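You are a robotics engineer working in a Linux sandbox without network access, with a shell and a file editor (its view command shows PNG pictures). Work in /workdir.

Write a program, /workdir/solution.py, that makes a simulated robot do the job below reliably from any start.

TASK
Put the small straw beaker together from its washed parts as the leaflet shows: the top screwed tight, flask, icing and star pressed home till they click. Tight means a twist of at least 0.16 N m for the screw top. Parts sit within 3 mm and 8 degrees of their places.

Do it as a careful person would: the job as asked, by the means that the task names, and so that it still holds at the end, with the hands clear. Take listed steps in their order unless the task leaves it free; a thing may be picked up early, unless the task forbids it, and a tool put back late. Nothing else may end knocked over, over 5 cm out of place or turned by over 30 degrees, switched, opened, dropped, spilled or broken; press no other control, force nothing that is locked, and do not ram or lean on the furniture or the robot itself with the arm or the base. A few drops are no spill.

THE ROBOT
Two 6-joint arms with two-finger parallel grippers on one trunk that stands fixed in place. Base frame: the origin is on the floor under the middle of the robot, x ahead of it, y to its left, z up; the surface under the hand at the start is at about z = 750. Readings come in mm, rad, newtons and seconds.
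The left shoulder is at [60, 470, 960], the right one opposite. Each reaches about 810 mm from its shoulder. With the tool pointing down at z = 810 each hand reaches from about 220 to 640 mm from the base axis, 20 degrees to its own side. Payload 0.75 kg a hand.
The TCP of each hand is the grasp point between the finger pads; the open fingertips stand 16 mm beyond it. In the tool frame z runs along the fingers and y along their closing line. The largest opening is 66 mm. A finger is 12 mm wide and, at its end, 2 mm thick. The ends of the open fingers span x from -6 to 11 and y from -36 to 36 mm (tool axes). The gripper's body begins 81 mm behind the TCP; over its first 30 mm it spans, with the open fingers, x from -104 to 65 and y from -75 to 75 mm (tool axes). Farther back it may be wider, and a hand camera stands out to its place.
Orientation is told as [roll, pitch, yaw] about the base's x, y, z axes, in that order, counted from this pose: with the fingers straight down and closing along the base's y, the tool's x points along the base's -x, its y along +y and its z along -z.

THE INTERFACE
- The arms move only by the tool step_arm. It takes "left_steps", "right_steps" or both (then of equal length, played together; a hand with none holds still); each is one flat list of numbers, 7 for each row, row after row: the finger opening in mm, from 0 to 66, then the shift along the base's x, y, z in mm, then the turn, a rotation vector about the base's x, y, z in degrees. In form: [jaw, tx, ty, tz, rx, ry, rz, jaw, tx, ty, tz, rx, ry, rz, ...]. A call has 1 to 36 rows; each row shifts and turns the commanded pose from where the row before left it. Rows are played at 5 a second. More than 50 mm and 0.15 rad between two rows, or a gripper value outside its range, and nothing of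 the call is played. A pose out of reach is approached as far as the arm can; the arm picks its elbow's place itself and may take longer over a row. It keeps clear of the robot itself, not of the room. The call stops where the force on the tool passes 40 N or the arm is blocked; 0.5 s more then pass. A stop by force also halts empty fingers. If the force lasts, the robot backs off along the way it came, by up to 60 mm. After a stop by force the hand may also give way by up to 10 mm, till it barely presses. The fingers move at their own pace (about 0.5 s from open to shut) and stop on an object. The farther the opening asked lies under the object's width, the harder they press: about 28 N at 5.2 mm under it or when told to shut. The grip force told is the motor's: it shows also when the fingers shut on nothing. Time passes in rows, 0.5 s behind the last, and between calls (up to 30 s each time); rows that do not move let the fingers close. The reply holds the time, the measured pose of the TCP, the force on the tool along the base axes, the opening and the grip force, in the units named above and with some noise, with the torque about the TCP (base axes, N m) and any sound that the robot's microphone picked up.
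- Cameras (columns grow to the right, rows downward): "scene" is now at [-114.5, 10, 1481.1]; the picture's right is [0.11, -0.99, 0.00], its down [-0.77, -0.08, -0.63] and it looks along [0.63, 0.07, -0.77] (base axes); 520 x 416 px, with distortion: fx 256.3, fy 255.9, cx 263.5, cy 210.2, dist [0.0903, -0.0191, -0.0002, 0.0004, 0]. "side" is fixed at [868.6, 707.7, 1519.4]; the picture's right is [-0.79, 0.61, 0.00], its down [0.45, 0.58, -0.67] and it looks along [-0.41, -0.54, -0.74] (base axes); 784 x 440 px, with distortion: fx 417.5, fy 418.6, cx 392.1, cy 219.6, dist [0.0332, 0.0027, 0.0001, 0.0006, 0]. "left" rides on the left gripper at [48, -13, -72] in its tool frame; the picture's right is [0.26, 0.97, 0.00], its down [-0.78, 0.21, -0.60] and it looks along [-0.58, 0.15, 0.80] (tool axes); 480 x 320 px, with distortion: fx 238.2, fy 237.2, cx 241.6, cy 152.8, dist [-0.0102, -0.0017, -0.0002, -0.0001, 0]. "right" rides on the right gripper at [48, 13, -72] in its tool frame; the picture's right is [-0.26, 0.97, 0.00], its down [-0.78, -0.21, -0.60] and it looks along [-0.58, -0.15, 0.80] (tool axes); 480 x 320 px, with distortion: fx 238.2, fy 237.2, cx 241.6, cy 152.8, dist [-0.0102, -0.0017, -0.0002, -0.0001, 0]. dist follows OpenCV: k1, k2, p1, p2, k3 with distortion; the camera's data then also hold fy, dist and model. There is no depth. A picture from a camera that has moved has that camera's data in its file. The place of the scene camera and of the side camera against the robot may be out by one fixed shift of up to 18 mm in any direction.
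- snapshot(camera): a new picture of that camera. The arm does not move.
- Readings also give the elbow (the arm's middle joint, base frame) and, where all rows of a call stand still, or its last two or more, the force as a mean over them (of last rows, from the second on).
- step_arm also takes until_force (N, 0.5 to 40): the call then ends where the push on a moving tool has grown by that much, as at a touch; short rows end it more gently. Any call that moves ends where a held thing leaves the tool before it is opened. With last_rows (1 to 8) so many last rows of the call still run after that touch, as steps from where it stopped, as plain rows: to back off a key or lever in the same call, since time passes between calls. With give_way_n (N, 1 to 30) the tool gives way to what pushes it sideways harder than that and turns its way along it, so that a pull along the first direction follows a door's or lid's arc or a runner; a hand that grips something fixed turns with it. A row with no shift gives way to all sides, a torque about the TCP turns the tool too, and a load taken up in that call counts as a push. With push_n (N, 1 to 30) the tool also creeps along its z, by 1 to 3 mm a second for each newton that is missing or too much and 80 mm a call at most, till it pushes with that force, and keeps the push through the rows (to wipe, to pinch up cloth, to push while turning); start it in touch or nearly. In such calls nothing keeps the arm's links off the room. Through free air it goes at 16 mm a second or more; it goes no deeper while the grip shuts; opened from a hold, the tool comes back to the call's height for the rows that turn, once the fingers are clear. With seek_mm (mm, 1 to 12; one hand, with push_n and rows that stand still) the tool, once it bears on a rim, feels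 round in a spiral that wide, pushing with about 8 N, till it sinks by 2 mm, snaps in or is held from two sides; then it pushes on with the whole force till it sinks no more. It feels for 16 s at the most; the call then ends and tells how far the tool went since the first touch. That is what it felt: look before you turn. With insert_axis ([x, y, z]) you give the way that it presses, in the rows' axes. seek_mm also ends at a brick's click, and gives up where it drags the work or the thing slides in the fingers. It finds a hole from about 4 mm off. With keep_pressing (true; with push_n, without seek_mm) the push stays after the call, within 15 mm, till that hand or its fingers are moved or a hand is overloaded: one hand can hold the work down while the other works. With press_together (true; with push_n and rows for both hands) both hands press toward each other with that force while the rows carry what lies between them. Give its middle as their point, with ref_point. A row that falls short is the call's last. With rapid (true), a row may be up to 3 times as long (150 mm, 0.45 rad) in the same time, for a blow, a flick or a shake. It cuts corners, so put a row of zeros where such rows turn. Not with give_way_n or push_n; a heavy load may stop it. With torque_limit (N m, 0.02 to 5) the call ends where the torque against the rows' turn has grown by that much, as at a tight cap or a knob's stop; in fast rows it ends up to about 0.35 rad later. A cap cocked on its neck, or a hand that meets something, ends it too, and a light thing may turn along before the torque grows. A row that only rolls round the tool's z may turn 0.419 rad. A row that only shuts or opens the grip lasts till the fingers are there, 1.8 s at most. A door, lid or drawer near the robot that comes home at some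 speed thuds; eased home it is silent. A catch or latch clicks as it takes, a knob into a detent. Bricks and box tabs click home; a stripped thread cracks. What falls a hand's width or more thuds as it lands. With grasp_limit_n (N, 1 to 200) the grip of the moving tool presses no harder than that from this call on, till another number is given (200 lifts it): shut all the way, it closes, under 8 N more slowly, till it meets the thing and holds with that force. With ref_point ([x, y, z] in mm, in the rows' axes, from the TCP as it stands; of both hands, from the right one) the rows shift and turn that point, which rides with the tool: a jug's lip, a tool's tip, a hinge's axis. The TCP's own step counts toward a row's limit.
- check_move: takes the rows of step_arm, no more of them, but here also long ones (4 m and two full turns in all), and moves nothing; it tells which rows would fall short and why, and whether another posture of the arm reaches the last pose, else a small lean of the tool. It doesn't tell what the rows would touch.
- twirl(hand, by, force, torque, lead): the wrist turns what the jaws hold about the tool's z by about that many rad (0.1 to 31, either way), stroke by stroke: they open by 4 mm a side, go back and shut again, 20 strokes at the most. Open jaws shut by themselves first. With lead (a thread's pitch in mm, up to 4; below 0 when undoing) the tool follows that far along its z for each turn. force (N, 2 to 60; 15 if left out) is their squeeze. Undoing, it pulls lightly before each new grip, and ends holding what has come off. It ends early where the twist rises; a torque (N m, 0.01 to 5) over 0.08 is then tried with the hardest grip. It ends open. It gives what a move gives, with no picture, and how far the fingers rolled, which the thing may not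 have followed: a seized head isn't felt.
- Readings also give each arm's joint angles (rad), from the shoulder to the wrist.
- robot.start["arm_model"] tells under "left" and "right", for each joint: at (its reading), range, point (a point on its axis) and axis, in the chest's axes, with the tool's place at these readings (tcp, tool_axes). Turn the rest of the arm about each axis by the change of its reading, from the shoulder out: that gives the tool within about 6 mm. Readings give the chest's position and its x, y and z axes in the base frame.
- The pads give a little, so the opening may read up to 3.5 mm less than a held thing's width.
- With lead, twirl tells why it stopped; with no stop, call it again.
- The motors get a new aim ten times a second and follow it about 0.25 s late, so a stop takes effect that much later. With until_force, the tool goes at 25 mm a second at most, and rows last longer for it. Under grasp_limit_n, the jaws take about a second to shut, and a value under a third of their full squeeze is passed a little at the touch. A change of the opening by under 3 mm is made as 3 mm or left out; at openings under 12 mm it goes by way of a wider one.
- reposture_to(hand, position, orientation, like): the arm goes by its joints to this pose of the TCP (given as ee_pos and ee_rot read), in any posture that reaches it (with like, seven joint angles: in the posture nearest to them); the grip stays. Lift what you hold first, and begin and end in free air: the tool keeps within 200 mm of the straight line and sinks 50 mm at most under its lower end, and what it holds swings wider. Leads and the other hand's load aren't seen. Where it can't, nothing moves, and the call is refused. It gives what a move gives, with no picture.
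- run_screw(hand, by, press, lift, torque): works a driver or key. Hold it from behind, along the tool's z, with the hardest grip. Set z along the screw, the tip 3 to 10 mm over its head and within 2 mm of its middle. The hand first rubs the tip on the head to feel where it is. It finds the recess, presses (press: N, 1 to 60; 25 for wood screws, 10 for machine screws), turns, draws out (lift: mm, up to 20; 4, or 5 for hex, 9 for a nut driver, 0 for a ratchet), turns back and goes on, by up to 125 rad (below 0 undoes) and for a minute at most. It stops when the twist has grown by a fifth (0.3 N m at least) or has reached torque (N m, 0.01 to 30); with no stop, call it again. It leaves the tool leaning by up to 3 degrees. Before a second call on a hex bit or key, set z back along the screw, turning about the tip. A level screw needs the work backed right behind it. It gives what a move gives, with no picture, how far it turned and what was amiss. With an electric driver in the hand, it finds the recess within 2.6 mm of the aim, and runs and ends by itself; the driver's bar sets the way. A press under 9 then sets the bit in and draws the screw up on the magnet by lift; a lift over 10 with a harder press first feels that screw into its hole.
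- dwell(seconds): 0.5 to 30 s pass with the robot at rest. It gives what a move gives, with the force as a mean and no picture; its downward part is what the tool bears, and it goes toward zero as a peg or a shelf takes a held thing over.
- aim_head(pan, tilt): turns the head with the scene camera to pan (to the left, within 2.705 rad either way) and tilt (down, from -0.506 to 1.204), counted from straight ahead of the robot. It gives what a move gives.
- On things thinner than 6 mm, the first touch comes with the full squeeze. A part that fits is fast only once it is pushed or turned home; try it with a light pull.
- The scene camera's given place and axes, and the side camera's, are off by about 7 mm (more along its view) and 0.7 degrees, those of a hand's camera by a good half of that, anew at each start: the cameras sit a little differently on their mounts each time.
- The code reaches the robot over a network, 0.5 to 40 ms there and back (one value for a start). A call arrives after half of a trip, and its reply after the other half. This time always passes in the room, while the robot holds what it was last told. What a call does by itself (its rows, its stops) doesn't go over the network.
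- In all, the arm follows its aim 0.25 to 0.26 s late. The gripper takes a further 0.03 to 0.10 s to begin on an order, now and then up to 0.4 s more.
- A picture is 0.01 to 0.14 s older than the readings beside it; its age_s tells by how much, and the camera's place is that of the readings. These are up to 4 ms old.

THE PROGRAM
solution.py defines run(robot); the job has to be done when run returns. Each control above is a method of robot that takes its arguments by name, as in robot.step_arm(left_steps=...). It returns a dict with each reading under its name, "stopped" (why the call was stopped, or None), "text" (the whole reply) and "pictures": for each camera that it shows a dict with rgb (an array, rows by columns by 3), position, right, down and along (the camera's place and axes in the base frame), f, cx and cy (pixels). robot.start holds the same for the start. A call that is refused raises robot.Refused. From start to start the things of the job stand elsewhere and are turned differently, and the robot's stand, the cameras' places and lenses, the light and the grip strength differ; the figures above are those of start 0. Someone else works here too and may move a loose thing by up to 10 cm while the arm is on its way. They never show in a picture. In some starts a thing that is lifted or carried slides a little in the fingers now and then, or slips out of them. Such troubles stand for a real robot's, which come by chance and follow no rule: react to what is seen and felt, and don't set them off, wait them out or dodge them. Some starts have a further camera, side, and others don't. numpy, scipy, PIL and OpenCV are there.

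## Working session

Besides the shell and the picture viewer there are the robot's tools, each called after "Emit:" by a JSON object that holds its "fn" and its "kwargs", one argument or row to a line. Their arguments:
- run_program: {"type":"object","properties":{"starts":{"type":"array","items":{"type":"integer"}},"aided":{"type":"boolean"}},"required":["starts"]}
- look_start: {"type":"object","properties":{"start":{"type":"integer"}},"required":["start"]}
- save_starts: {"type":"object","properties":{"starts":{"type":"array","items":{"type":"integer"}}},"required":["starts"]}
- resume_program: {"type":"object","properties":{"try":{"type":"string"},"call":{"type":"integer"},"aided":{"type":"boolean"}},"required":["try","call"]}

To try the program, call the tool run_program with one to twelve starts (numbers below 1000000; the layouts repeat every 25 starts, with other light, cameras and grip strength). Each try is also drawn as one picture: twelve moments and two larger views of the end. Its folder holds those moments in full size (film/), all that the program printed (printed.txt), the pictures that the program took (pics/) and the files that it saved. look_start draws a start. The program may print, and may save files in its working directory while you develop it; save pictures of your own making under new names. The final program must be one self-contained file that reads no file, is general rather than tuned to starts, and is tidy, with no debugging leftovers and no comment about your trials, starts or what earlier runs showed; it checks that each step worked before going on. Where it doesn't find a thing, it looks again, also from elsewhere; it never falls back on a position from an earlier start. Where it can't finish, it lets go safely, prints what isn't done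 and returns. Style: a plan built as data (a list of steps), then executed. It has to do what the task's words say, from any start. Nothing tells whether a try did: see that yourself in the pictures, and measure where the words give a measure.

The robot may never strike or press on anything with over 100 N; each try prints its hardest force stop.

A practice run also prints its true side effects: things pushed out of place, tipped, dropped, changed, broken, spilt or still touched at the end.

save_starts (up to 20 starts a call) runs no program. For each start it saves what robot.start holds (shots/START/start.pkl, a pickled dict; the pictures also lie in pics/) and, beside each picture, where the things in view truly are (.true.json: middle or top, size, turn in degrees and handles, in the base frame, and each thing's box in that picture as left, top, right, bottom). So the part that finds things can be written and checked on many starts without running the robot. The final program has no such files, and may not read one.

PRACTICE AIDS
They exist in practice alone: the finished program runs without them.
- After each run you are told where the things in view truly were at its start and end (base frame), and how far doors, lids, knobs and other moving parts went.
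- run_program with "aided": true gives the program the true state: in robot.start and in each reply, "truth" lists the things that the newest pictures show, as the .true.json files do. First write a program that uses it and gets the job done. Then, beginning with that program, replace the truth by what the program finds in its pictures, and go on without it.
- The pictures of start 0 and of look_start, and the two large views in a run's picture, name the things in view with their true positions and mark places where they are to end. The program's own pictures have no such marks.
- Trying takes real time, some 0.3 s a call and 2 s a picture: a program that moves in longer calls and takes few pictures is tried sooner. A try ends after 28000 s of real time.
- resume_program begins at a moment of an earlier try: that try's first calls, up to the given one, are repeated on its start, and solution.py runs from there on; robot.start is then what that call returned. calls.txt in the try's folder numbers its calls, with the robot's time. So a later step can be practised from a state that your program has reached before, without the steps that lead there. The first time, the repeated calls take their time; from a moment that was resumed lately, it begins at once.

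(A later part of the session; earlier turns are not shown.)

```bash
cd /workdir; cat src/g_job.py
```

```text
# ---------------------------------------------------------------- the plan


@dataclass
class Step:
    """A part goes down onto another one, or onto the table.

    gate is its height over that one where the two meet, within how well it has to be aimed there, seat
    where it ends, slides how far over the seat the fingers leave it. It has to point along the in_line parts.
    """
    part: str
    onto: str = None
    gate: float = 0.0
    within: float = 0.45
    seat: float = 0.0
    slides: float = 0.0
    finish: str = None
    in_line: tuple = ()


@dataclass
class Alignment:
    """A part that is free to swing round the beaker's axis is checked against others, and brought in line with them."""
    part: str
    in_line: tuple


PLAN = [
    Step("boot"),
    Step("flask", "boot", gate=35.3, within=0.8, seat=5, finish="click"),
    Step("band", "flask", gate=108, seat=30.3, slides=70),
    Step("collar", "flask", gate=133, seat=109.5),
    Step("sieve", "flask", gate=134, within=0.6, seat=38.8, slides=13),
    Step("seal", "sieve", gate=101, seat=97.6, slides=2, finish="square"),
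    Step("top", "seal", gate=4.8, within=0.6, seat=-18.4, slides=6, finish="screw"),
    Step("straw", "top", gate=39, seat=-67.5),
    Step("loop", "top", gate=39, seat=27.4, in_line=("collar",)),
    Step("icing", "straw", gate=125, seat=100, finish="click"),
    Step("star", "straw", gate=139, seat=119, finish="click", in_line=("loop",)),
    Alignment("loop", ("star",)),
    Alignment("collar", ("loop", "star")),
]
ATTEMPTS = 7


# ---------------------------------------------------------------- the table and what is on it

SURVEY = {  # x, y, z of the hand, and the heading and lean of its fingers in degrees
    "left": [(360, 140, 980, -60, 30), (240, 220, 1020, -20, 0), (470, 220, 980, 40, 30), (510, 300, 1020, 60, 0),
             (510, 540, 1020, -60, 0), (240, 620, 1020, -20, 0)],
    "right": [(280, -60, 1020, 80, 0), (440, -140, 1020, -40, 0), (480, -140, 980, 40, 30), (510, -300, 1020, 60, 0),
              (240, -460, 980, 80, 30), (300, -360, 990, -10, 15)]}
STANDING = (6, 6, 1.0, 0.7 * DEG, 0.7 * DEG, 0.1 * DEG)
SEATED = (0.6, 0.6, 0.4, 0.2 * DEG, 0.2 * DEG, 4 * DEG)
FRESH = (3, 3, 4, 3 * DEG, 3 * DEG, 6 * DEG)
LESS_SURE = (7, 7, 7, 3, 3, 3)


def around(point, radius):
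    return np.maximum(point[:2] - radius, WHOLE_TABLE[0]), np.minimum(point[:2] + radius, WHOLE_TABLE[1])


def steadied(body, before):
    """The body's pose; a round one is spun back about its axis to how it was taken to lie before."""
    pose = body.pose
    if body.part.symmetry:
        return pose
    return frame(pose[:3, 3], swing(before[:3, 2], pose[:3, 2]) @ before[:3, :3])


class Bench:
    """Knows where the things are, looks at them and gets the arms about between them."""

    def __init__(self, robot):
        self.rig = Rig(robot)
        self.arms = list(self.rig.arms.values())
        self.things, self.last_seen, self.built = {}, {}, {}
        self.rounds = itertools.count()

    def other(self, arm):
        return self.rig.arms[OTHER[arm.hand]]

    def free_arms(self):
        return [arm for arm in self.arms if arm.held is None and not arm.steadying]

    def clouds(self, *without):
        return [apply(body.pose, body.part.cloud) for name, body in self.things.items() if name not in without]

    def lose(self, name):
        self.last_seen[name] = self.things.pop(name).pose

    def park(self, arm):
        self.travel(arm, PARKED[arm.hand])

    def make_way(self, arm, *goals):
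        """Parks the other arm if it is near any of the arm's goals."""
        other = self.other(arm)
        room = Room([other.cloud()])
        if other in self.free_arms() and min(room.gap(arm, goal, OPEN, arm.load) for goal in goals) < 18:
            self.park(other)

    def travel(self, arm, goal):
        if strain(goal) == np.inf:
            raise Setback(f"the {arm.hand} arm cannot reach there")
        other, parking = self.other(arm), goal is PARKED[arm.hand]
        if not parking:
            self.make_way(arm, goal)
        path = arm.route(goal, Room([*self.clouds(), other.cloud()]))
        if path is None and other in self.free_arms() and not parking:
            self.park(other)
            path = arm.route(goal, Room([*self.clouds(), other.cloud()]))
        if path is None:
            raise Setback(f"the {arm.hand} arm finds no free way")
        arm.follow([joints - sag(joints) for joints in path], pace=40 if arm.held is None else 30, rest=2)

    def look_round(self):
        """Views of the whole table; each further round takes them from somewhat different places."""
        varied = next(self.rounds)
        views, random = [], np.random.default_rng(varied)
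        for arm in self.free_arms():
            arm.jaw = OPEN
            for station in SURVEY[arm.hand]:
                for attempt in range(30):
                    x, y, z, yaw, lean = station + random.normal(size=5) * [40, 40, 15, 35, 8] * (varied + attempt > 0)
                    joints = arm.solve(frame((x, y, z), tool_rotation(yaw * DEG, lean * DEG)))
                    if strain(joints) < np.inf and z > 960 and Room(self.clouds()).gap(arm, joints, OPEN) > 24:
                        self.travel(arm, joints)
                        views.append(self.rig.view(arm.hand))
                        break
        return views

    def look_at(self, arm, point, elevation, distances=(180, 220, 270, 330), keep_clear=()):
        """Two views of a point, from different sides."""
        views, arm.jaw = [], OPEN
        if self.other(arm) in self.free_arms() and np.linalg.norm(self.other(arm).pose[:3, 3] - point) < 220:
            self.park(self.other(arm))
        room = Room([*self.clouds(), self.other(arm).cloud(), *keep_clear])
        for joints in two_vantages(arm, point, room, elevation, distances):
            self.travel(arm, joints)
            views.append(self.rig.view(arm.hand))
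            views[-1].spread *= LESS_SURE
        return views

    def glance(self, arm):
        """A view from each hand as it stands; the given one's is the surer."""
        views = [self.rig.view(each.hand) for each in (arm, self.other(arm))]
        views[1].spread *= LESS_SURE
        return views

    def nearest_free_arm(self, point):
        return min(self.free_arms(), key=lambda arm: np.linalg.norm(SHOULDER[arm.hand] - point))

    def survey(self):
        """Looks over the whole table, finds the things and calibrates the arms on them."""
        for arm in self.arms:
            arm.settle()
        views = []
        for _ in range(3):
            views += self.look_round()
            self.things = find_things(views)
            if len(self.things) == len(PARTS):
                break

    def board_at(self, pose):
        """The board and what lies on it, as they are once it has been moved to that pose."""
        poses = {name: inverse(self.things["board"].pose) @ body.pose for name, body in self.things.items() if name not in self.built}
        return {name: Body(PARTS[name], pose @ own) for name, own in poses.items() if (np.abs(own[:2, 3]) < BOARD_HALF).all()}

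    def follow_board(self, views):
        """Notes where the loose board has got to, if the views show that."""
        board, others = self.things.get("board"), self.things.values()
        still = fitted(views, board.anew(RACKED), others, (5, 3, 2)) if board else 1
        if still > 0.7:
            return
        guesses = [Body(board.part, shifted(board.pose, 12 * way)) for way in (0 * X, X, -X, Y, -Y)]
        guesses += filter(None, [len(views) > 2 and still < 0.3 and locate_board(views)])
        merits = [fitted(views, guess, others) - min(np.linalg.norm(guess.centre - board.centre) / 200, 0.1) for guess in guesses]
        if max(merits) > max(still + 0.06, 0.5):
            self.things.update(self.board_at(guesses[np.argmax(merits)].pose))
            note(f"  board moved from {board.centre.round()} to {self.things['board'].centre.round()} true {DBG['truth'].get('board', {}).get('centre')}")  #dbg

    def identify(self, views, name, area):
        """Looks for a loose or racked part in the views, and notes where it is."""
        self.follow_board(views)
        racked = name in ON_BOARD and "board" in self.things and locate_racked(views, name, self.things)
        body = racked or locate(views, PARTS[name], self.things, area)
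        if body:
            self.things[name] = body
        return body

    def look_for(self, name):
        """Looks for a part round where it was last, and then all over the table; tells whether it was found."""
        views = []
        if name in self.last_seen:
            point = apply(self.last_seen[name], PARTS[name].mesh.centre) * [1, 1, 0] + (TABLE + 20) * Z
            views = self.look_at(self.nearest_free_arm(point), point, 60, (280, 330, 380))
            if views and self.identify(views, name, around(point, 190)):
                return True
        for _ in range(2):
            views += self.look_round()
            if self.identify(views, name, WHOLE_TABLE):
                return True
        return False

    def measure(self, views, bodies):
        matches = refine(views, bodies, [*self.things.values(), *(arm.held for arm in self.arms if arm.held)])
        sketch(self, views, matches, bodies)  #dbg
        return matches

    def measure_beaker(self, views, *fresh):
        """Measures the beaker as a whole, with parts just put on it and whatever the hands hold; again if it has shifted.

        Gives the share of the outline that was borne out for the beaker and for each of the parts.
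        """
        before, held = dict(self.things), [arm.held for arm in self.arms]
        for _ in range(3):
            shift = (self.things["boot"].pose - before["boot"].pose)[:3, 3] * [1, 1, 0]
            self.things.update({name: Body(PARTS[name], shifted(before[name].pose, shift)) for name in (*self.built, *fresh)})
            for arm, body in zip(self.arms, held):
                arm.held = body and body.anew(HELD)
            seen = self.fit_beaker(views, fresh)
            if np.linalg.norm(self.things["boot"].x[:2]) < 3:
                break
        return seen

    def fit_beaker(self, views, fresh):
        before = self.things["boot"].pose
        for view in views:
            view.x[:] = 0
        boot = Body(PARTS["boot"], frame(before[:3, 3] * [1, 1, 0] + TABLE * Z), STANDING)
        stand = inverse(frame(before[:3, 3], swing(Z, before[:3, 2])))
        for name in fresh:
            self.things[name] = Body(PARTS[name], stand @ self.things[name].pose, FRESH, base=boot)
        for name, height in self.built.items():
            seat = frame(height * Z, turn(heading(self.things[name].pose[:, 0]) * Z))
            self.things[name] = Body(PARTS[name], seat, SEATED, base=boot)
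        self.things["boot"] = boot
        beaker = [self.things[name] for name in self.built]
        others = [*(arm.held for arm in self.arms if arm.held), *(self.things[name] for name in fresh)]
        matches = self.measure(views, [*others, *beaker])
        return {"beaker": support(matches, *beaker or others),
                **{body.part.name: support(matches, body) for body in [*beaker, *others]}}

    def trace_beaker(self, views):
        """Searches the views for the beaker within a hand's width of where it stood; tells whether it is there."""
        before, random = dict(self.things), np.random.default_rng(0)
        foot = before["boot"].pose[:3, 3] * [1, 1, 0] + TABLE * Z
        known = {name: body for name, body in before.items() if name not in self.built}
        known.update({arm.hand: arm.held for arm in self.arms if arm.held})
        terms = []
        for name in [name for name in ("boot", "flask", "band", "collar", "top", "icing") if name in self.built]:
            points = random.permutation(apply(before[name].pose, PARTS[name].sparse) - foot)[:40]
            terms.append(([Evidence(view, PARTS[name], known.values()) for view in views], points, np.ones(len(points))))
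        boot = locate(views, PARTS["boot"], known, around(foot, 130)) if len(terms) == 1 else None
        stand = boot.pose if boot else sweep(terms, (*(foot[:2] - 130), -np.pi / 2), (*(foot[:2] + 130), np.pi / 2))
        self.things.update({name: Body(PARTS[name], stand @ frame(-foot) @ before[name].pose) for name in self.built})
        agreed = self.measure_beaker(views)["beaker"]
        note(f"  traced beaker to {self.things['boot'].pose[:3, 3].round()} from {foot.round()} {agreed:.2f}")  #dbg
        if agreed < 0.5:
            self.things = before
        return agreed >= 0.5

    def check_beaker(self, views, least=0.45):
        """Measures the beaker; if it is not where it was, looks for it farther afield and has the step taken anew."""
        before, held = dict(self.things), [arm.held for arm in self.arms]
        seen = self.measure_beaker(views)
        if seen["beaker"] >= least:
            return seen
        self.things, point = before, before["boot"].pose[:3, 3] + 50 * Z
        for arm, body in zip(self.arms, held):
            arm.held = body
        found = self.trace_beaker(views)
        for arm in self.free_arms():
            found = found or self.trace_beaker(self.look_at(arm, point, 40, (300, 350, 400)))
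        for arm, body in zip(self.arms, held):
            arm.held = body
        raise Setback("the beaker has been moved" if found else "the beaker is not seen standing")

    def look_before(self, arm, name):
        """Measures the part before the hand, or looks for it nearby; gives it, or None if it is not in view."""
        views, seen = [self.rig.view(arm.hand)], self.things[name].anew(LOOSE)
        agreed = support(self.measure(views, [seen]), seen)
        unmoved = agreed > 0.38 and np.linalg.norm(seen.x[:2]) < 4
        if not (unmoved and name in ON_BOARD):
            self.follow_board(views)
        if unmoved or agreed > 0.55:
            self.things[name] = Body(seen.part, steadied(seen, seen.home))
            return seen
        self.lose(name)
        return self.identify(views, name, around(seen.centre, 130))

    def look_in_hand(self, arm, views=()):
        """Measures how the part sits in the fingers, where it may have swivelled, slid or given way."""
        views, held, pad = views or [self.rig.view(arm.hand)], arm.held, arm.hold.grip.pad
        squashes = {held.x[6], 0.08, 0.16, 0.24} if held.part.soft else {0}
        best = (-1, None)
        for swivel, slide in sorted(itertools.product(range(-36, 37, 12), (0, 5, -4)), key=lambda at: abs(at[0]) + 2 * abs(at[1])):
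            moved = frame(pad + slide * Z, turn(swivel * DEG * Y)) @ frame(-pad) @ held.pose
            for squash in squashes:
                guess = Body(held.part, moved, HELD, arm.hand, squash)
                best = max(best, (support(refine(views, [guess], []), guess), guess), key=lambda pair: pair[0])
            if best[0] > 0.75:
                break
< truncated lines 306-682 >
...at, np.hypot(*pose[:2, 3]), angle_between(pose[:3, 2], Z) / DEG, turned / DEG

    def threaded(self, step):
        """Whether the part is on the beaker's axis, if perhaps not yet all the way down."""
        if step.part not in self.things:
            return False
        high, off, lean, turned = self.misfit(step)
        if step.onto is None:
            spots, own = self.building_spots(), self.things[step.part].pose[:3, 3]
            return lean < 5 and any(cost < spots[0][0] + 0.5 and np.linalg.norm(spot - own) < 14 for cost, spot in spots)
        leeway = 1.7 if step.finish == "square" else 1
        return -4 < high < step.gate - step.seat + 2 and off < 4 * leeway and lean < 14 * leeway and turned < 30

    def seated(self, step):
        high, off, lean, _ = self.misfit(step)
        return self.threaded(step) and high < (1.3 if step.finish == "square" else 2.0) and off < 2.6 and lean < 5

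    def inspect(self, step, views):
        """Measures where the step's part is on the beaker; looks closer and longer if it is not plainly seated."""
        before = dict(self.things)
        seen = self.measure_beaker(views, step.part)
        note(f"misfit {step.part} {np.round(self.misfit(step), 1)} support {seen[step.part]:.2f}")  #dbg
        unscrewed = step.finish == "screw" and not self.tight
        if seen[step.part] < 0.55 or not (self.threaded(step) if unscrewed else self.seated(step)):
            self.things = before
            self.lose(step.part)
            if not self.find_on_beaker(step):
                raise Setback(f"the {step.part} is not seen on the beaker")

    def find_on_beaker(self, step):
        """Looks for a part at all heights over its seat, and for a flat one also cocked; tells whether it was found."""
        def seat():
            point = apply(self.things[step.onto].pose, step.seat * Z) if step.onto else last[:3, 3]
            return frame(point, turn(heading(last[:, 0]) * Z))

        part, last, tried = PARTS[step.part], self.last_seen.get(step.part, np.eye(4)), []
        heights, tall = np.arange(0, step.gate - step.seat + 6, 8), part.mesh.vertices[:, 2].max()
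        leans = [0 * X, Y, -Y, X, -X] if tall < 6 else [0 * X]
        point, clouds = apply(seat(), tall * Z), [apply(seat(), part.sparse + high * Z) for high in heights]
        views = self.look_at(self.nearest_free_arm(point), point, 26, keep_clear=clouds)
        if step.onto:
            self.check_beaker(views, 0.3)
        before, lowest = self.things, seat()
        for lean, high in itertools.product(leans, heights):
            self.things = {**before, step.part: Body(part, lowest @ frame(high * Z, turn(COCKED * lean)))}
            tried.append((self.measure_beaker(views, step.part)[step.part], self.things))
            if tried[-1][0] > 0.7:
                break
        agreed, things = max(tried, key=lambda entry: entry[0])
        self.things = things; note(f"misfit {step.part} {np.round(self.misfit(step), 1)} closer look {agreed:.2f}")  #dbg
        self.things = things if agreed > 0.4 else before
        return agreed > 0.4

    def search(self, step):
        """Finds a lost part again: on the beaker first if it was lost over it, and else on the table first."""
        ways = [lambda: self.look_for(step.part), lambda: step.onto and self.find_on_beaker(step)]
        if step.onto and np.linalg.norm((self.last_seen.get(step.part, 0) - self.things[step.onto].pose)[:2, 3]) < 30:
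            ways.reverse()
        if not any(way() for way in ways):
            raise Setback(f"the {step.part} is nowhere to be seen")

    def press_home(self, step):
        """Presses the part down with the fingertips, set on it either side of its axis."""
        body = self.things[step.part]
        crown = body.part.crown
        move = best_grasp(self.arms, body, [crown], self.clouds(step.part))
        if move is None:
            raise Setback(f"no hand can press on the {step.part}")
        arm, upright = move.arm, frame(rotation=swing(body.pose[:3, 2], Z) @ body.pose[:3, :3])
        arm.jaw = OPEN
        self.travel(arm, arm.solve(shifted(body.pose @ inverse(move.hold.pose), 45 * Z)))
        self.measure_beaker(self.glance(arm), step.part)
        tool = shifted(upright, self.things[step.part].pose[:3, 3]) @ inverse(move.hold.pose)
        seated = shifted(tool, -(self.misfit(step)[0] + 3) * Z)
        arm.jaw = crown.width
        arm.glide(shifted(tool, 14 * Z), -Z, crown.pad, within=1)
        arm.glide(shifted(seated, -2 * Z), -Z, crown.pad, within=1.2, pace=5)
        arm.press(seated, crown.pad, 30 if step.finish == "click" else min(5 + 7 * self.presses, 20))
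        self.presses += 1
        arm.glide(shifted(tool, 20 * Z), Z, crown.pad, within=3, pace=8, feel=20)
        arm.jaw = OPEN
        arm.follow([arm.raised(arm.aim, 35)], pace=15, rest=2)
        return arm

    def square_up(self, step):
        """Shuts the fingers round the seal and the flange under it, one way and across, to centre the one on the other."""
        seat = apply(self.things[step.onto].pose, step.seat * Z)
        arm, first = min(itertools.product(self.arms, np.arange(0, 360, 15) * DEG), key=lambda way: sum(
            strain(way[0].solve(frame(seat + 40 * Z, tool_rotation(way[1] + across)))) for across in (0, np.pi / 2)))
        for yaw in (first, first + np.pi / 2):
            rotation = tool_rotation(yaw)
            arm.jaw = OPEN
            self.travel(arm, arm.solve(frame(seat + 55 * Z, rotation)))
            self.measure_beaker(self.glance(arm), step.part)
            seat = apply(self.things[step.onto].pose, step.seat * Z)
            tool = frame(seat - rotation @ [FINGER_MIDDLE, 0, FINGER_TIP - 3], rotation)
            arm.jaw = 60
            arm.glide(shifted(tool, 12 * Z), -Z, within=1.5)
            arm.glide(tool, -Z, within=1.2, pace=5)
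            arm.set_jaw(0, 6)
            peek(self, OTHER[arm.hand], 'sq'); note(f"square {arm.posture.width}")  #dbg
            arm.set_jaw(54)
            arm.back_away()
        self.presses += 1
        return arm

    def screw(self, step):
        """One hand steadies the flask while the other, upright over the top, twirls it tight."""
        top, flask = self.things[step.part], self.things["flask"]
        options = []
        for turner in self.arms:
            tools = [frame(apply(top.pose, TWIRL_HEIGHT * Z), tool_rotation(yaw * DEG)) for yaw in range(0, 360, 10)]
            tool = min(tools, key=lambda tool: strain(turner.solve(tool)))
            if strain(turner.solve(shifted(tool, 50 * Z))) < np.inf:
                sweep = [turner.cloud(turner.solve(tool) + roll * np.eye(6)[5]) for roll in np.linspace(-3, 3, 9)]
                move = best_grasp([self.other(turner)], flask, STEADYING, [*self.clouds("flask"), *sweep])
                if move:
                    options.append((move.cost + strain(turner.solve(tool)), turner, tool, move))
        if not options:
            raise Setback("the hands cannot get at the top and the flask together")
        _, turner, tool, move = min(options, key=lambda option: option[0])
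        holder = move.arm
        note(f"screw {turner.hand} holder cost {move.cost:.1f} z {(flask.pose @ inverse(move.hold.pose))[:3, 2].round(2)} open {move.opening}")  #dbg
        turner.jaw = holder.jaw = OPEN
        self.travel(holder, holder.solve(backed_off(flask.pose @ inverse(move.hold.pose), 70)))
        holder.steadying = True
        self.travel(turner, turner.solve(shifted(tool, 50 * Z)))
        self.measure_beaker(self.glance(holder), step.part)
        self.close_on(holder, steadied(self.things["flask"], flask.pose) @ inverse(move.hold.pose), move)
        self.measure_beaker(self.glance(turner), step.part)
        tool = frame(apply(self.things[step.part].pose, TWIRL_HEIGHT * Z), tool[:3, :3])
        turner.glide(shifted(tool, 20 * Z), -Z, within=0.8)
        for _ in range(6):
            turner.glide(tool, -Z, within=0.8, pace=6)
            reply = self.rig.call("twirl", hand=turner.hand, by=6.0, force=20, torque=0.3, lead=3)
            note(f"twirled {reply['stopped']} w {turner.posture.width} {turner.miss(tool, np.zeros(3), -Z)} F {turner.force} {holder.force} q {np.degrees(turner.joints).round()} T {reply[turner.hand + '_wrist_torque']}")  #dbg
            self.tight = "rose to the torque" in f"{reply['stopped']} {reply['text']}"
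            turner.aim = turner.joints
            turner.set_jaw(OPEN)
            tool[:3, :3] = swing(turner.pose[:3, 2], -Z) @ turner.pose[:3, :3]
            if self.tight or reply["stopped"] and "nothing" not in reply["stopped"]:
                break
        turner.back_away()
        turner.settle()
        holder.set_jaw(OPEN)
        holder.steadying = False
        holder.back_away()
        return turner

    def look_over(self, step):
        """Measures the finished beaker from two sides, wherever the step's part may have swung to."""
        point, part = self.things["top"].centre, PARTS[step.part]
        views = self.look_at(self.nearest_free_arm(point), point, 40, (220, 270, 330))
        self.check_beaker(views)
        guesses = [Body(part, self.things[step.part].pose @ frame(rotation=turn(angle * Z)), SEATED)
                   for angle in np.arange(0, part.symmetry - 0.1, 15 * DEG)]
        self.things[step.part] = max(guesses, key=lambda guess: fitted(views, guess, self.things.values()))
        if self.measure_beaker(views)[step.part] < 0.4:
            raise Setback(f"the {step.part} is not seen on the beaker")
        note(f"misfit line {step.part} {(self.out_of_line(step) / DEG).round(1)} " + " ".join(f"{n} {heading(self.things[n].pose[:, 0]) / DEG:.1f}/{DBG['truth'].get(n, {}).get('yaw')}" for n in ('collar', 'loop', 'star')))  #dbg

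    def swing_round(self, step):
        """Shuts the fingers gently where the part's end belongs, which swings it round to there."""
        def wanted():
            angle = np.clip(-self.out_of_line(step).mean(), -LONGEST_SWING, LONGEST_SWING)
            return self.things[step.part].pose @ frame(rotation=turn(angle * Z))

        def opened(arm, hold):
            tool = wanted() @ inverse(hold.pose)
            gap = min(room.gap(arm, arm.solve(backed_off(tool, distance)), OPEN) for distance in (0, 20, 60))
            return 8 / gap if gap > 1.5 else np.inf, None

        part, room = PARTS[step.part], Room(self.clouds())
        move = best_grasp(self.arms, Body(part, wanted()), part.ends, self.clouds(step.part), opened, upright=0)
        if move is None:
            raise Setback(f"no hand can turn the {step.part}")
        arm = move.arm
        note(f"pick swing {step.part} {arm.hand} cost {move.cost:.1f} lean {move.hold.lean} spin {move.hold.spin} at {move.hold.grip.height} {move.hold.grip.aside}")  #dbg
        arm.jaw = move.opening = OPEN
        self.travel(arm, arm.solve(backed_off(wanted() @ inverse(move.hold.pose), 60)))
        self.measure_beaker(self.glance(arm))
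        pose = wanted()
        self.close_on(arm, pose @ inverse(move.hold.pose), move)
        peek(self, OTHER[arm.hand], 'swing'); peek(self, arm.hand, 'swing')  #dbg
        self.things[step.part] = Body(part, pose)
        arm.set_jaw(OPEN)
        arm.back_away()

    def align(self, step):
        """One go at an alignment; ends with the part seen in line."""
        self.look_over(step)
        if np.abs(self.out_of_line(step)).max() > IN_LINE:
            self.swing_round(step)
            self.look_over(step)
        if np.abs(self.out_of_line(step)).max() > IN_LINE:
            raise Setback(f"the {step.part} is out of line")

    def done(self, step):
        finished = {"click": self.rig.clicks > 0 or self.presses > 2, "screw": self.tight}
        return self.seated(step) and finished.get(step.finish, True)

    def carry_out(self, step):
        """One go at a step, from wherever its part is now; ends with the part checked in its place."""
        if not self.things:
            self.survey()
            save_state(self, "surveyed")  #dbg
        if step.part not in self.things and not any(arm.held for arm in self.arms):
            self.search(step)
        if not self.threaded(step) or self.presses > 2 and not self.seated(step):
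            self.put_on(step)
        if self.threaded(step) and not self.done(step) and step.onto:
            arm = {"screw": self.screw, "square": self.square_up}.get(step.finish, self.press_home)(step)
            self.inspect(step, self.glance(arm))
        if not self.done(step):
            raise Setback(f"the {step.part} is not home")
        if step.finish == "click" and not self.rig.clicks:
            print(f"{step.part}: it is pressed down to its seat, but no click was heard")
        self.built[step.part] = self.built.get(step.onto, 0) + step.seat

    def recover(self, setback):
        """Gets the hands out of whatever they were in the middle of."""
        for arm in self.arms:
            arm.steadying = False
            if arm.held and (isinstance(setback, Slip) and setback.arm is arm or arm.posture.width < 0.8):
                self.last_seen[arm.held.part.name] = arm.held_pose
                arm.held = None
        for arm in sorted(self.arms, key=lambda arm: arm.pose[2, 2]):
            if Room(self.clouds()).gap(arm, arm.joints, arm.posture.width, arm.load) < 15:
                if arm.held:
                    self.lift(arm)
                else:
                    arm.set_jaw(min(arm.posture.width + 12, OPEN))
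                    arm.back_away()
            arm.settle()

    def achieve(self, step):
        """Takes the step, again if need be; tells whether it was done."""
        for _ in range(ATTEMPTS):
            try:
                if self.setback:
                    setback, self.setback = self.setback, None
                    self.recover(setback)
                (self.align if isinstance(step, Alignment) else self.carry_out)(step)
                return True
            except (Setback, np.linalg.LinAlgError) as setback:
                print(f"{step.part}: {setback}")
                note(f"SETBACK {step.part}: {setback}"); save_state(self, f"setback{DBG['calls']}")  #dbg
                self.setback = setback
        return False

    def withdraw(self):
        """Lays down whatever is still held and takes the hands away."""
        for arm in self.arms:
            try:
                if arm.held:
                    self.set_down(arm)
                arm.jaw = arm.jaw if arm.held else OPEN
                self.park(arm)
            except Setback as setback:
                print(f"the {arm.hand} hand stays where it is: {setback}")


def run(robot):
    job = Job(robot)
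    left = list(itertools.dropwhile(job.achieve, PLAN))
    job.withdraw()
    names = [f"{'lining up' if isinstance(step, Alignment) else 'fitting'} the {step.part}" for step in left]
    print("Not done: " + ", ".join(names) if left else "The beaker is put together.")
```

```bash
cd /workdir; sed -n 304,500p src/g_job.py
```

```text
            if best[0] > 0.75:
                break
        arm.held = best[1].anew(HELD)
        if support(self.measure(views, [arm.held]), arm.held) < 0.3:
            arm.held = held
            if abs(arm.posture.width - arm.hold.grip.width) > 6 or arm.posture.width < 1:
                raise Slip(f"the {held.part.name} is not in the fingers", arm)

    def free_spots(self, name, room, xs, ys):
        """Points on the table with their distances from other things, where that is more than room."""
        spots = np.array([(x, y, TABLE) for x in range(*xs, 10) for y in range(*ys, 10)])
        gaps = cKDTree(Room(self.clouds(name)).points[:, :2]).query(spots[:, :2])[0]
        return spots[gaps > room], gaps[gaps > room]

    def building_spots(self):
        """Free spots that both hands reach, best first, as (cost, point)."""
        spots, gaps = self.free_spots("boot", 46, (300, 460), (-160, 220))
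        reaches = np.sort([np.linalg.norm((spots - SHOULDER[hand])[:, :2], axis=1) for hand in HANDS], axis=0)
        costs = (np.maximum(100 - gaps, 0) / 18) ** 2 + (np.maximum(reaches[1] - 530, 0) / 28) ** 2
        return [(costs[k], spots[k]) for k in np.argsort(costs) if reaches[0, k] < 550]

    def spare_poses(self, part):
        """The ways that a part can be laid down on a free spot to the left, in the middle or to the right."""
        spots, gaps = self.free_spots(part.name, part.mesh.radius + 15, (300, 560), (-300, 560))
        costs = [np.maximum(part.mesh.radius + 70 - gaps, 0) * 4 + np.linalg.norm(spots[:, :2] - (400, 280 * side), axis=1) / 2
                 for side in (1, 0, -1)]
        return [shifted(resting(part, tilt, yaw * DEG, 0), spots[cost.argmin()])
                for cost in costs if len(cost) for tilt in part.rests for yaw in range(0, 360, 30)]


# ---------------------------------------------------------------- handling the parts

HOVER = 16.0
PINCH, SLIDE, SEAL_BORE = 4.7, 1.0, 16.9
HOPS = 4
TWIRL_HEIGHT = 28.0
STEADYING = [Grip(height, 52, 12, 40) for height in (80, 86)]
AWKWARD = 14.0
BOARD_DRAW = 30.0
COCKED = 17 * DEG
IN_LINE, LONGEST_SWING = 4.5 * DEG, 14 * DEG


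class Job(Bench):
    """Carries out the steps of the plan."""

    def __init__(self, robot):
        super().__init__(robot)
        self.tight, self.presses, self.board_drawn, self.setback = False, 0, False, None

    def places(self, step):
        """The poses that the step's part may end in, with their costs, and how high it has to come in."""
        if step.onto is None:
            return [(cost, frame(spot, turn(yaw * DEG * Z))) for cost, spot in self.building_spots()[:3]
                    for yaw in range(0, 360, 20)], 40
        onto = self.things[step.onto].pose
        seat = apply(onto, step.gate * Z) + (step.seat + step.slides - step.gate) * Z
        peak = max(apply(self.things[name].pose, PARTS[name].mesh.vertices)[:, 2].max() for name in self.built)
        if step.part == "collar":
            yaws = [(abs(off) / 8, (line + off) * DEG) for line in (0, 180) for off in (0, -15, 15, -30, 30)]
        elif step.in_line:
            yaws = [(0, heading(self.things[step.in_line[0]].pose[:, 0]) + flip) for flip in (0, np.pi)]
            yaws = [(0, yaw + dbg_yaw(step)) for _, yaw in yaws]  #dbg
        else:
            yaws = [(0, yaw * DEG) for yaw in range(0, 360, 10)]
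        return [(cost, frame(seat, turn(yaw * Z))) for cost, yaw in yaws], peak - seat[2] + HOVER

    def stopovers(self, name, places=None, rise=0):
        """Poses on the table from which a part can be taken again, to one of the places if given, with what that costs."""
        part, others = PARTS[name], self.clouds(name)
        placing = placer(part, places, rise, others) if places else lambda arm, hold: (0, None)
        moves = [(best_grasp(self.arms, Body(part, pose), part.grips, others, placing), pose) for pose in self.spare_poses(part)]
        return [(move.cost, pose) for move, pose in moves if move]

    def shift(self, name, stopovers, *without, brushing=0.0):
        """The best grasp that takes a part to one of the stopovers, or None; brushing counts the things that much less tall."""
        body = self.things[name]
        others = [cloud - brushing * (cloud - TABLE) * Z for cloud in self.clouds(name, *without)]
        grips = [*body.part.grips, *body.part.shifting]
        move = best_grasp(self.arms, body, grips, others, placer(body.part, stopovers, 30, others), upright=0)
        return move and replace(move, stopovers=stopovers)

    def draw_board_aside(self, step, stopovers):
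        """Once in the job, slides the board a little by its post if that lets a hand at the step's part; tells whether it did."""
        if "board" not in self.things or self.board_drawn:
            return False
        before, board = dict(self.things), self.things["board"]
        move = best_grasp(self.arms, board, board.part.shifting, self.clouds("board"), upright=0)
        for angle in (180, 135, 225, 90, 270, 0) if move else ():
            way = turn(angle * DEG * Z) @ X
            moved = self.board_at(shifted(board.pose, BOARD_DRAW * way))
            self.things.update(moved)
            cloud = apply(moved["board"].pose, board.part.cloud)
            helps = Room(self.clouds(*moved)).tree.query(cloud)[0].min() > 8 and self.shift(step.part, stopovers)
            self.things.update(before)
            if helps:
                break
        else:
            return False
        arm, self.board_drawn = move.arm, True
        note(f"pick board {arm.hand} cost {move.cost:.1f} lean {move.hold.lean} way {way.round(1)}")  #dbg
        arm.jaw = OPEN
        self.travel(arm, arm.solve(backed_off(board.pose @ inverse(move.hold.pose), 60)))
        self.follow_board([self.rig.view(arm.hand)])
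        self.close_on(arm, self.things["board"].pose @ inverse(move.hold.pose), move)
        held = inverse(arm.pose) @ self.things["board"].pose
        arm.glide(shifted(arm.pose, BOARD_DRAW * way), way, move.hold.grip.pad, within=3, pace=6, feel=15)
        self.things.update(self.board_at(shifted(self.things["board"].pose, (arm.pose @ held - self.things["board"].pose)[:3, 3] * [1, 1, 0])))
        arm.set_jaw(OPEN)
        arm.back_away()
        self.follow_board(self.glance(arm))
        return True

    def choose_move(self, step):
        """The grasp for the step's part: straight to its place or, failing a good one, to a better lie on the table.

        If there is neither, a part or the board is got out of its way, or at last a grasp with less room to spare is taken.
        """
        body, others = self.things[step.part], self.clouds(step.part)
        places, rise = self.places(step)
        move = best_grasp(self.arms, body, body.part.grips, others, placer(body.part, places, rise, others))
        if move and move.cost < AWKWARD:
            return move
        stopovers = self.stopovers(step.part, places, rise)
        detour = self.shift(step.part, stopovers)
        if detour or move:
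            return detour if move is None or detour and detour.cost < move.cost - 2 else move
        loose = [name for name, thing in self.things.items() if thing.part.grips and name not in (step.part, *self.built)]
        for name in sorted(loose, key=lambda name: np.linalg.norm(self.things[name].centre - body.centre))[:3]:
            if self.shift(step.part, stopovers, name):
                away = [(cost, pose) for cost, pose in self.stopovers(name) if np.linalg.norm(pose[:3, 3] - body.centre) > 220]
                move = self.shift(name, away)
                if move:
                    return move
        if self.draw_board_aside(step, stopovers):
            return self.choose_move(step)
        for brushing in (0.08, 0.16):
            move = self.shift(step.part, stopovers, brushing=brushing)
            if move:
                return move
        self.lose(step.part)
        raise Setback(f"no hand can take the {step.part} to its place")

    def approach(self, step):
        """Brings a hand before the part to be taken next and measures it there; gives the move and the pose to shut in."""
        for _ in range(4):
            move = self.choose_move(step)
            arm, name = move.arm, move.part.name
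            before = self.things[name].pose
            tool = before @ inverse(move.hold.pose)
            note(f"pick {name} {arm.hand} cost {move.cost:.1f} direct {not move.stopovers} lean {move.hold.lean} open {move.opening} tool z {tool[:3, 2].round(2)} q {np.degrees(arm.solve(tool)).round()}")  #dbg
            self.make_way(arm, arm.solve(tool))
            arm.jaw = OPEN
            self.travel(arm, arm.solve(backed_off(tool, 60)))
            seen = self.look_before(arm, name)
            if seen:
                now = steadied(seen, before) @ inverse(move.hold.pose)
                if np.linalg.norm(now[:3, 3] - tool[:3, 3]) < 15 and np.linalg.norm(rotvec_of(now[:3, :3] @ tool[:3, :3].T)) < 0.25:
                    return move, now
            elif not self.look_for(name):
                break
        raise Setback(f"the {step.part} is not found where it was seen")

    def close_on(self, arm, tool, move):
        """Goes the last stretch to a grasp and shuts the fingers."""
        grip, way = move.hold.grip, way_in(tool)
        arm.jaw = move.opening
        arm.glide(backed_off(tool, grip.depth + 14), way, grip.pad, within=0.9)
        if arm.glide(tool, way, grip.pad, within=1.2, pace=6) > 3:
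            raise Setback("the fingers met something on their way")
        arm.set_jaw(0, grip.squeeze)
        note(f" shut {arm.posture.width} force {self.rig.reading[arm.hand + '_gripper_force']} at {arm.miss(tool, grip.pad, way)[:2]}")  #dbg
        if not max(0.65 * grip.width - 2, 0.8) < arm.posture.width < grip.width + 6:
            raise Setback("the fingers missed")

    def widen_gap(self, arm, astride, pad):
        """Pushes the seal against its peg from behind, which doubles the gap on the other side."""
        arm.jaw = 49
        arm.glide(shifted(astride, 9 * Z), -Z, pad, within=1.2)
        arm.glide(astride, -Z, pad, within=1.5, pace=5)
        arm.glide(shifted(astride, 6.6 * astride[:3, 1]), astride[:3, 1], pad, within=1.5, pace=3, feel=3)
        peek(self, arm.hand, 'pushed')  #dbg
        arm.set_jaw(57)
        arm.glide(shifted(arm.pose, 11 * Z), Z, pad, within=3, pace=8)

    def slide_into_gap(self, arm, goal, pad):
        """Sets the inner fingertip down on the peg's edge and slides it outward till it sinks; tells whether it did."""
        outward = unit(goal[:3, 1] * [1, 1, 0])
        landing = shifted(goal, -SLIDE * outward)
        arm.glide(shifted(landing, 4.5 * Z), -Z, pad, within=0.6, pace=2)
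        arm.glide(landing, -Z, pad, within=1.2, pace=1.5, feel=3.5)
        for pulls in range(16):
            ahead, aside, _ = arm.miss(goal, pad, -Z)
            note(f"   slide ahead {ahead:.1f} out {-aside @ outward:.1f} side {np.cross(aside, outward)[2]:.1f} push {arm.force[2] - arm.drag:.1f} pull {arm.force @ outward:.1f}")  #dbg
            if ahead < 0.7 or aside @ outward < -2:
                break
            arm.nudge(pad, 1.2 * outward - 0.5 * Z * (arm.force[2] < arm.drag + 1.5))
```

```bash
cd /workdir; sed -n 500,690p src/g_job.py
```

```text
            arm.nudge(pad, 1.2 * outward - 0.5 * Z * (arm.force[2] < arm.drag + 1.5))
        arm.nudge(pad, -0.5 * pulls * outward)
        for _ in range(4):
            ahead, aside, _ = arm.miss(goal, pad, -Z)
            note(f"   sink ahead {ahead:.1f} out {-aside @ outward:.1f} side {np.cross(aside, outward)[2]:.1f} push {arm.force[2] - arm.drag:.1f} pull {arm.force @ outward:.1f}")  #dbg
            if ahead < 0.3:
                break
            arm.nudge(pad, -0.8 * Z)
        return ahead < 1.0

    def pinch(self, arm, tool, move):
        """Takes the seal by the top of its wall, with the corner of one fingertip inside it."""
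        grip, outward, first = move.hold.grip, tool[:3, 1], self.things["seal"].centre
        deep = shifted(tool, -PINCH * Z)
        if first[2] > TABLE + ON_BOARD["seal"][2, 3] - 4:
            self.widen_gap(arm, shifted(deep, -grip.closing * outward), grip.pad)
        arm.jaw = 9
        for _ in range(2):
            arm.glide(shifted(deep, self.things["seal"].centre - first + 7 * Z), -Z, grip.pad, within=1.2)
            seen = self.things["seal"].anew(LOOSE)
            if support(self.measure([self.rig.view(arm.hand)], [seen]), seen) < 0.4:
                break
            self.things["seal"] = Body(seen.part, steadied(seen, seen.home))
            goal = shifted(deep, seen.centre - first + (arm.posture.width / 2 + SEAL_BORE - grip.closing) * outward)
            sunk = self.slide_into_gap(arm, goal, grip.pad)
            note(f" pinch attempt {arm.miss(goal, grip.pad, -Z)[0]:.1f} out {-arm.miss(goal, grip.pad, -Z)[1] @ outward:.1f} w {arm.posture.width}"); peek(self, arm.hand, 'pinch')  #dbg
            if sunk:
                arm.set_jaw(0)
                note(f" pinched {arm.posture.width} at {arm.miss(goal, grip.pad, -Z)[:2]}")  #dbg
                break
            arm.glide(shifted(goal, 9 * Z), Z, grip.pad, within=2, pace=4)
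        if not 1 < arm.posture.width < 5:
            raise Setback("the fingers missed")

    def pick(self, step):
        """Takes up the step's part, or one that is in its way; gives the move."""
        move, tool = self.approach(step)
        arm, part = move.arm, move.part
        (self.pinch if part.name == "seal" else self.close_on)(arm, tool, move)
        arm.held, arm.hold = Body(part, inverse(arm.pose) @ self.things.pop(part.name).pose, HELD, arm.hand), move.hold
        self.lift(arm)
        self.rig.clicks = self.presses = 0
        self.look_in_hand(arm)
        return move

    def lift(self, arm):
        """Raises the held part straight up till it is off whatever it stands on or in."""
        own, others = apply(arm.held_pose, arm.held.part.cloud), Room(self.clouds()).points
        within = cKDTree(own[:, :2]).query(others[:, :2], distance_upper_bound=8)[0] < 8
        height = np.clip(others[within, 2].max(initial=0) - own[:, 2].min() + 9, 14, 130)
        arm.glide(shifted(arm.pose, height * Z), Z, arm.hold.grip.pad, within=4, pace=10, feel=18)
        arm.follow([arm.raised(arm.aim, 30)], pace=15, rest=1)

    def choose_place(self, arm, places, rise):
        hold = Hold(arm.hold.grip, arm.held.pose)
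        return best_place(arm, arm.held.part, hold, places, rise, Room(self.clouds()), -2)[1]

    def set_down(self, arm, places=()):
        """Puts what the hand holds on the table: in the best of the places, or else anywhere free."""
        place = self.choose_place(arm, places, 30)
        if place is None:
            place = self.choose_place(arm, [(0, pose) for pose in self.spare_poses(arm.held.part)], 30)
        if place is None:
            raise Setback(f"the {arm.held.part.name} cannot be laid down as it is held")
        self.travel(arm, arm.solve(shifted(place, 45 * Z) @ inverse(arm.held.pose)))
        self.look_in_hand(arm)
        arm.glide(shifted(place, -1.5 * Z) @ inverse(arm.held.pose), -Z, arm.hold.grip.pad, within=3, pace=12, feel=5)
        self.let_go(arm)

    def let_go(self, arm, slides=0.0):
        """Opens the fingers where the part is and backs away from it."""
        body = Body(arm.held.part, shifted(arm.held_pose, -slides * Z))
        self.things[body.part.name], arm.held = body, None
        extras = (5,) if arm.hold.grip.corner else (5, 8, 14, 24)
        arm.set_jaw(best_opening(arm, arm.joints, arm.hold.grip.width, Room(self.clouds()), extras)[0])
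        arm.back_away()

    def line_up(self, arm, step):
        """Measures the held part and the beaker together, from two sides with the free hand's camera."""
        onto = self.things[step.onto].pose
        lowered = arm.cloud() - (arm.held_pose[2, 3] - onto[2, 3] - step.seat - step.slides) * Z
        views = self.look_at(self.other(arm), apply(onto, step.gate * Z) + 8 * Z, 26, keep_clear=[lowered])
        views.append(self.rig.view(arm.hand))
        held, seen = arm.held, self.check_beaker(views)
        for chosen in (views[-1:], views[:-1]):
            if seen[step.part] < 0.55:
                arm.held = held
                self.look_in_hand(arm, chosen)
                seen = self.measure_beaker(views)
        if seen[step.part] < 0.4:
            self.set_down(arm)
            raise Setback(f"the {step.part} could not be made out in the fingers")

    def work_down(self, arm, seated):
        """Lowers a part that is through its gate; where it catches, eases it up and tries a little to the side."""
        foot, aside = arm.held.pose[:3, 3], np.zeros(3)
        for hop in range(HOPS):
            left = arm.glide(shifted(seated, aside - Z), -Z, foot, within=2.5, pace=3.5, feel=3.5)
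            note(f" hop attempt {hop}: {left:.1f}")  #dbg
            if left < 6 or hop == HOPS - 1:
                return
            peek(self, self.other(arm).hand, 'hop')  #dbg
            aside, drag = turn(2.4 * hop * Z) @ X, arm.drag
            arm.glide(shifted(seated, aside + (left + 1.5) * Z), Z, foot, within=1.2, pace=2)
            arm.way, arm.drag = -Z, drag

    def insert(self, arm, step):
        """Brings the held part over the beaker and lowers it to its seat; gives the tool's pose for that."""
        places, rise = self.places(step)
        for over in (14, 0):
            place = self.choose_place(arm, places, rise + over - 14)
            if place is not None:
                break
        else:
            self.set_down(arm, self.stopovers(step.part, places, rise))
            raise Setback(f"the {step.part} sat too badly in the fingers")
        self.travel(arm, arm.solve(shifted(place, (rise + over + 1) * Z) @ inverse(arm.held.pose)))
        arm.glide(shifted(place, rise * Z) @ inverse(arm.held.pose), -Z, arm.held.pose[:3, 3], within=2)
        for attempt in range(4):
            self.line_up(arm, step)
            places, rise = self.places(step)
            place = min((pose for _, pose in places), key=lambda pose: angle_between(pose[:3, 0], place[:3, 0]))
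            if not step.in_line:
                place = frame(place[:3, 3], swing(arm.held_pose[:3, 2], Z) @ arm.held_pose[:3, :3])
            foot, seated = arm.held.pose[:3, 3], place @ inverse(arm.held.pose)
            gate = apply(self.things[step.onto].pose, step.gate * Z)[2]
            if arm.hold.grip.closing:
                seated = shifted(seated, max(gate + 1.5 - apply(seated, hand_corners(0))[:, 2].min(), 0) * Z)
            travel = max(gate - apply(seated, foot)[2], 0)
            seated = shifted(seated, dbg_offset(step))  #dbg
            arm.glide(shifted(seated, (travel + 3) * Z), -Z, foot, within=step.within, pace=10)
            arm.glide(shifted(seated, max(travel - 4, 0) * Z), -Z, foot, within=0.7 if step.slides else 1.5, pace=2, feel=5)
            left = arm.miss(seated, foot, -Z)[0]
            note(f" {step.part} attempt {attempt}: {left:.1f} of {travel:.1f} left; {arm.miss(seated, foot, -Z)[1].round(1)}")  #dbg
            if left < max(travel - 2.5, 2):
                if travel > 8:
                    self.work_down(arm, seated)
                return seated
            peek(self, self.other(arm).hand, 'in')  #dbg
            arm.glide(shifted(seated, (rise + 10) * Z), Z, foot, within=3, pace=8, feel=20)
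            arm.glide(shifted(seated, rise * Z), -Z, foot, within=2)
        self.set_down(arm)
        raise Setback(f"the {step.part} did not go onto the {step.onto}")

    def put_on(self, step):
        """Gets the step's part from wherever it is into its place, and lets go of it."""
        arm = next((arm for arm in self.arms if arm.held), None)
        if arm and arm.held.part.name != step.part:
            self.set_down(arm)
            raise Setback("another part was still in the hand")
        for _ in range(4):
            if not (arm and arm.held):
                move = self.pick(step)
                arm = move.arm
                if move.stopovers:
                    self.set_down(arm, move.stopovers)
        if arm.held is None:
            raise Setback(f"the {step.part} still lies badly")
        if step.onto is None:
            self.set_down(arm, self.places(step)[0])
            return self.inspect(step, [self.rig.view(arm.hand)])
        seated = self.insert(arm, step)
        if step.finish == "click":
            arm.press(seated, arm.held.pose[:3, 3], 26)
        self.let_go(arm, step.slides if step.finish != "screw" else 0)
        return self.inspect(step, self.glance(arm))

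    # ---- checking and finishing

    def out_of_line(self, step):
        """How far the part is turned from each of those that it has to be in line with."""
        own, *others = (heading(self.things[name].pose[:, 0]) for name in (step.part, *step.in_line))
        turned = wrap(own - np.array(others), np.pi)
        turned = turned - dbg_yaw(step)  #dbg
        return turned

    def misfit(self, step):
        """How far the part is over its seat and off its axis, and by how many degrees it leans and is turned."""
        own = self.things[step.part].pose
        onto = self.things[step.onto].pose if step.onto else frame(own[:3, 3] * [1, 1, 0] + TABLE * Z)
        pose = inverse(onto) @ own
        turned = np.abs(self.out_of_line(step)).max(initial=0)
        return pose[2, 3] - step.seat, np.hypot(*pose[:2, 3]), angle_between(pose[:3, 2], Z) / DEG, turned / DEG

    def threaded(self, step):
        """Whether the part is on the beaker's axis, if perhaps not yet all the way down."""
        if step.part not in self.things:
            return False
        high, off, lean, turned = self.misfit(step)
        if step.onto is None:
            spots, own = self.building_spots(), self.things[step.part].pose[:3, 3]
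```

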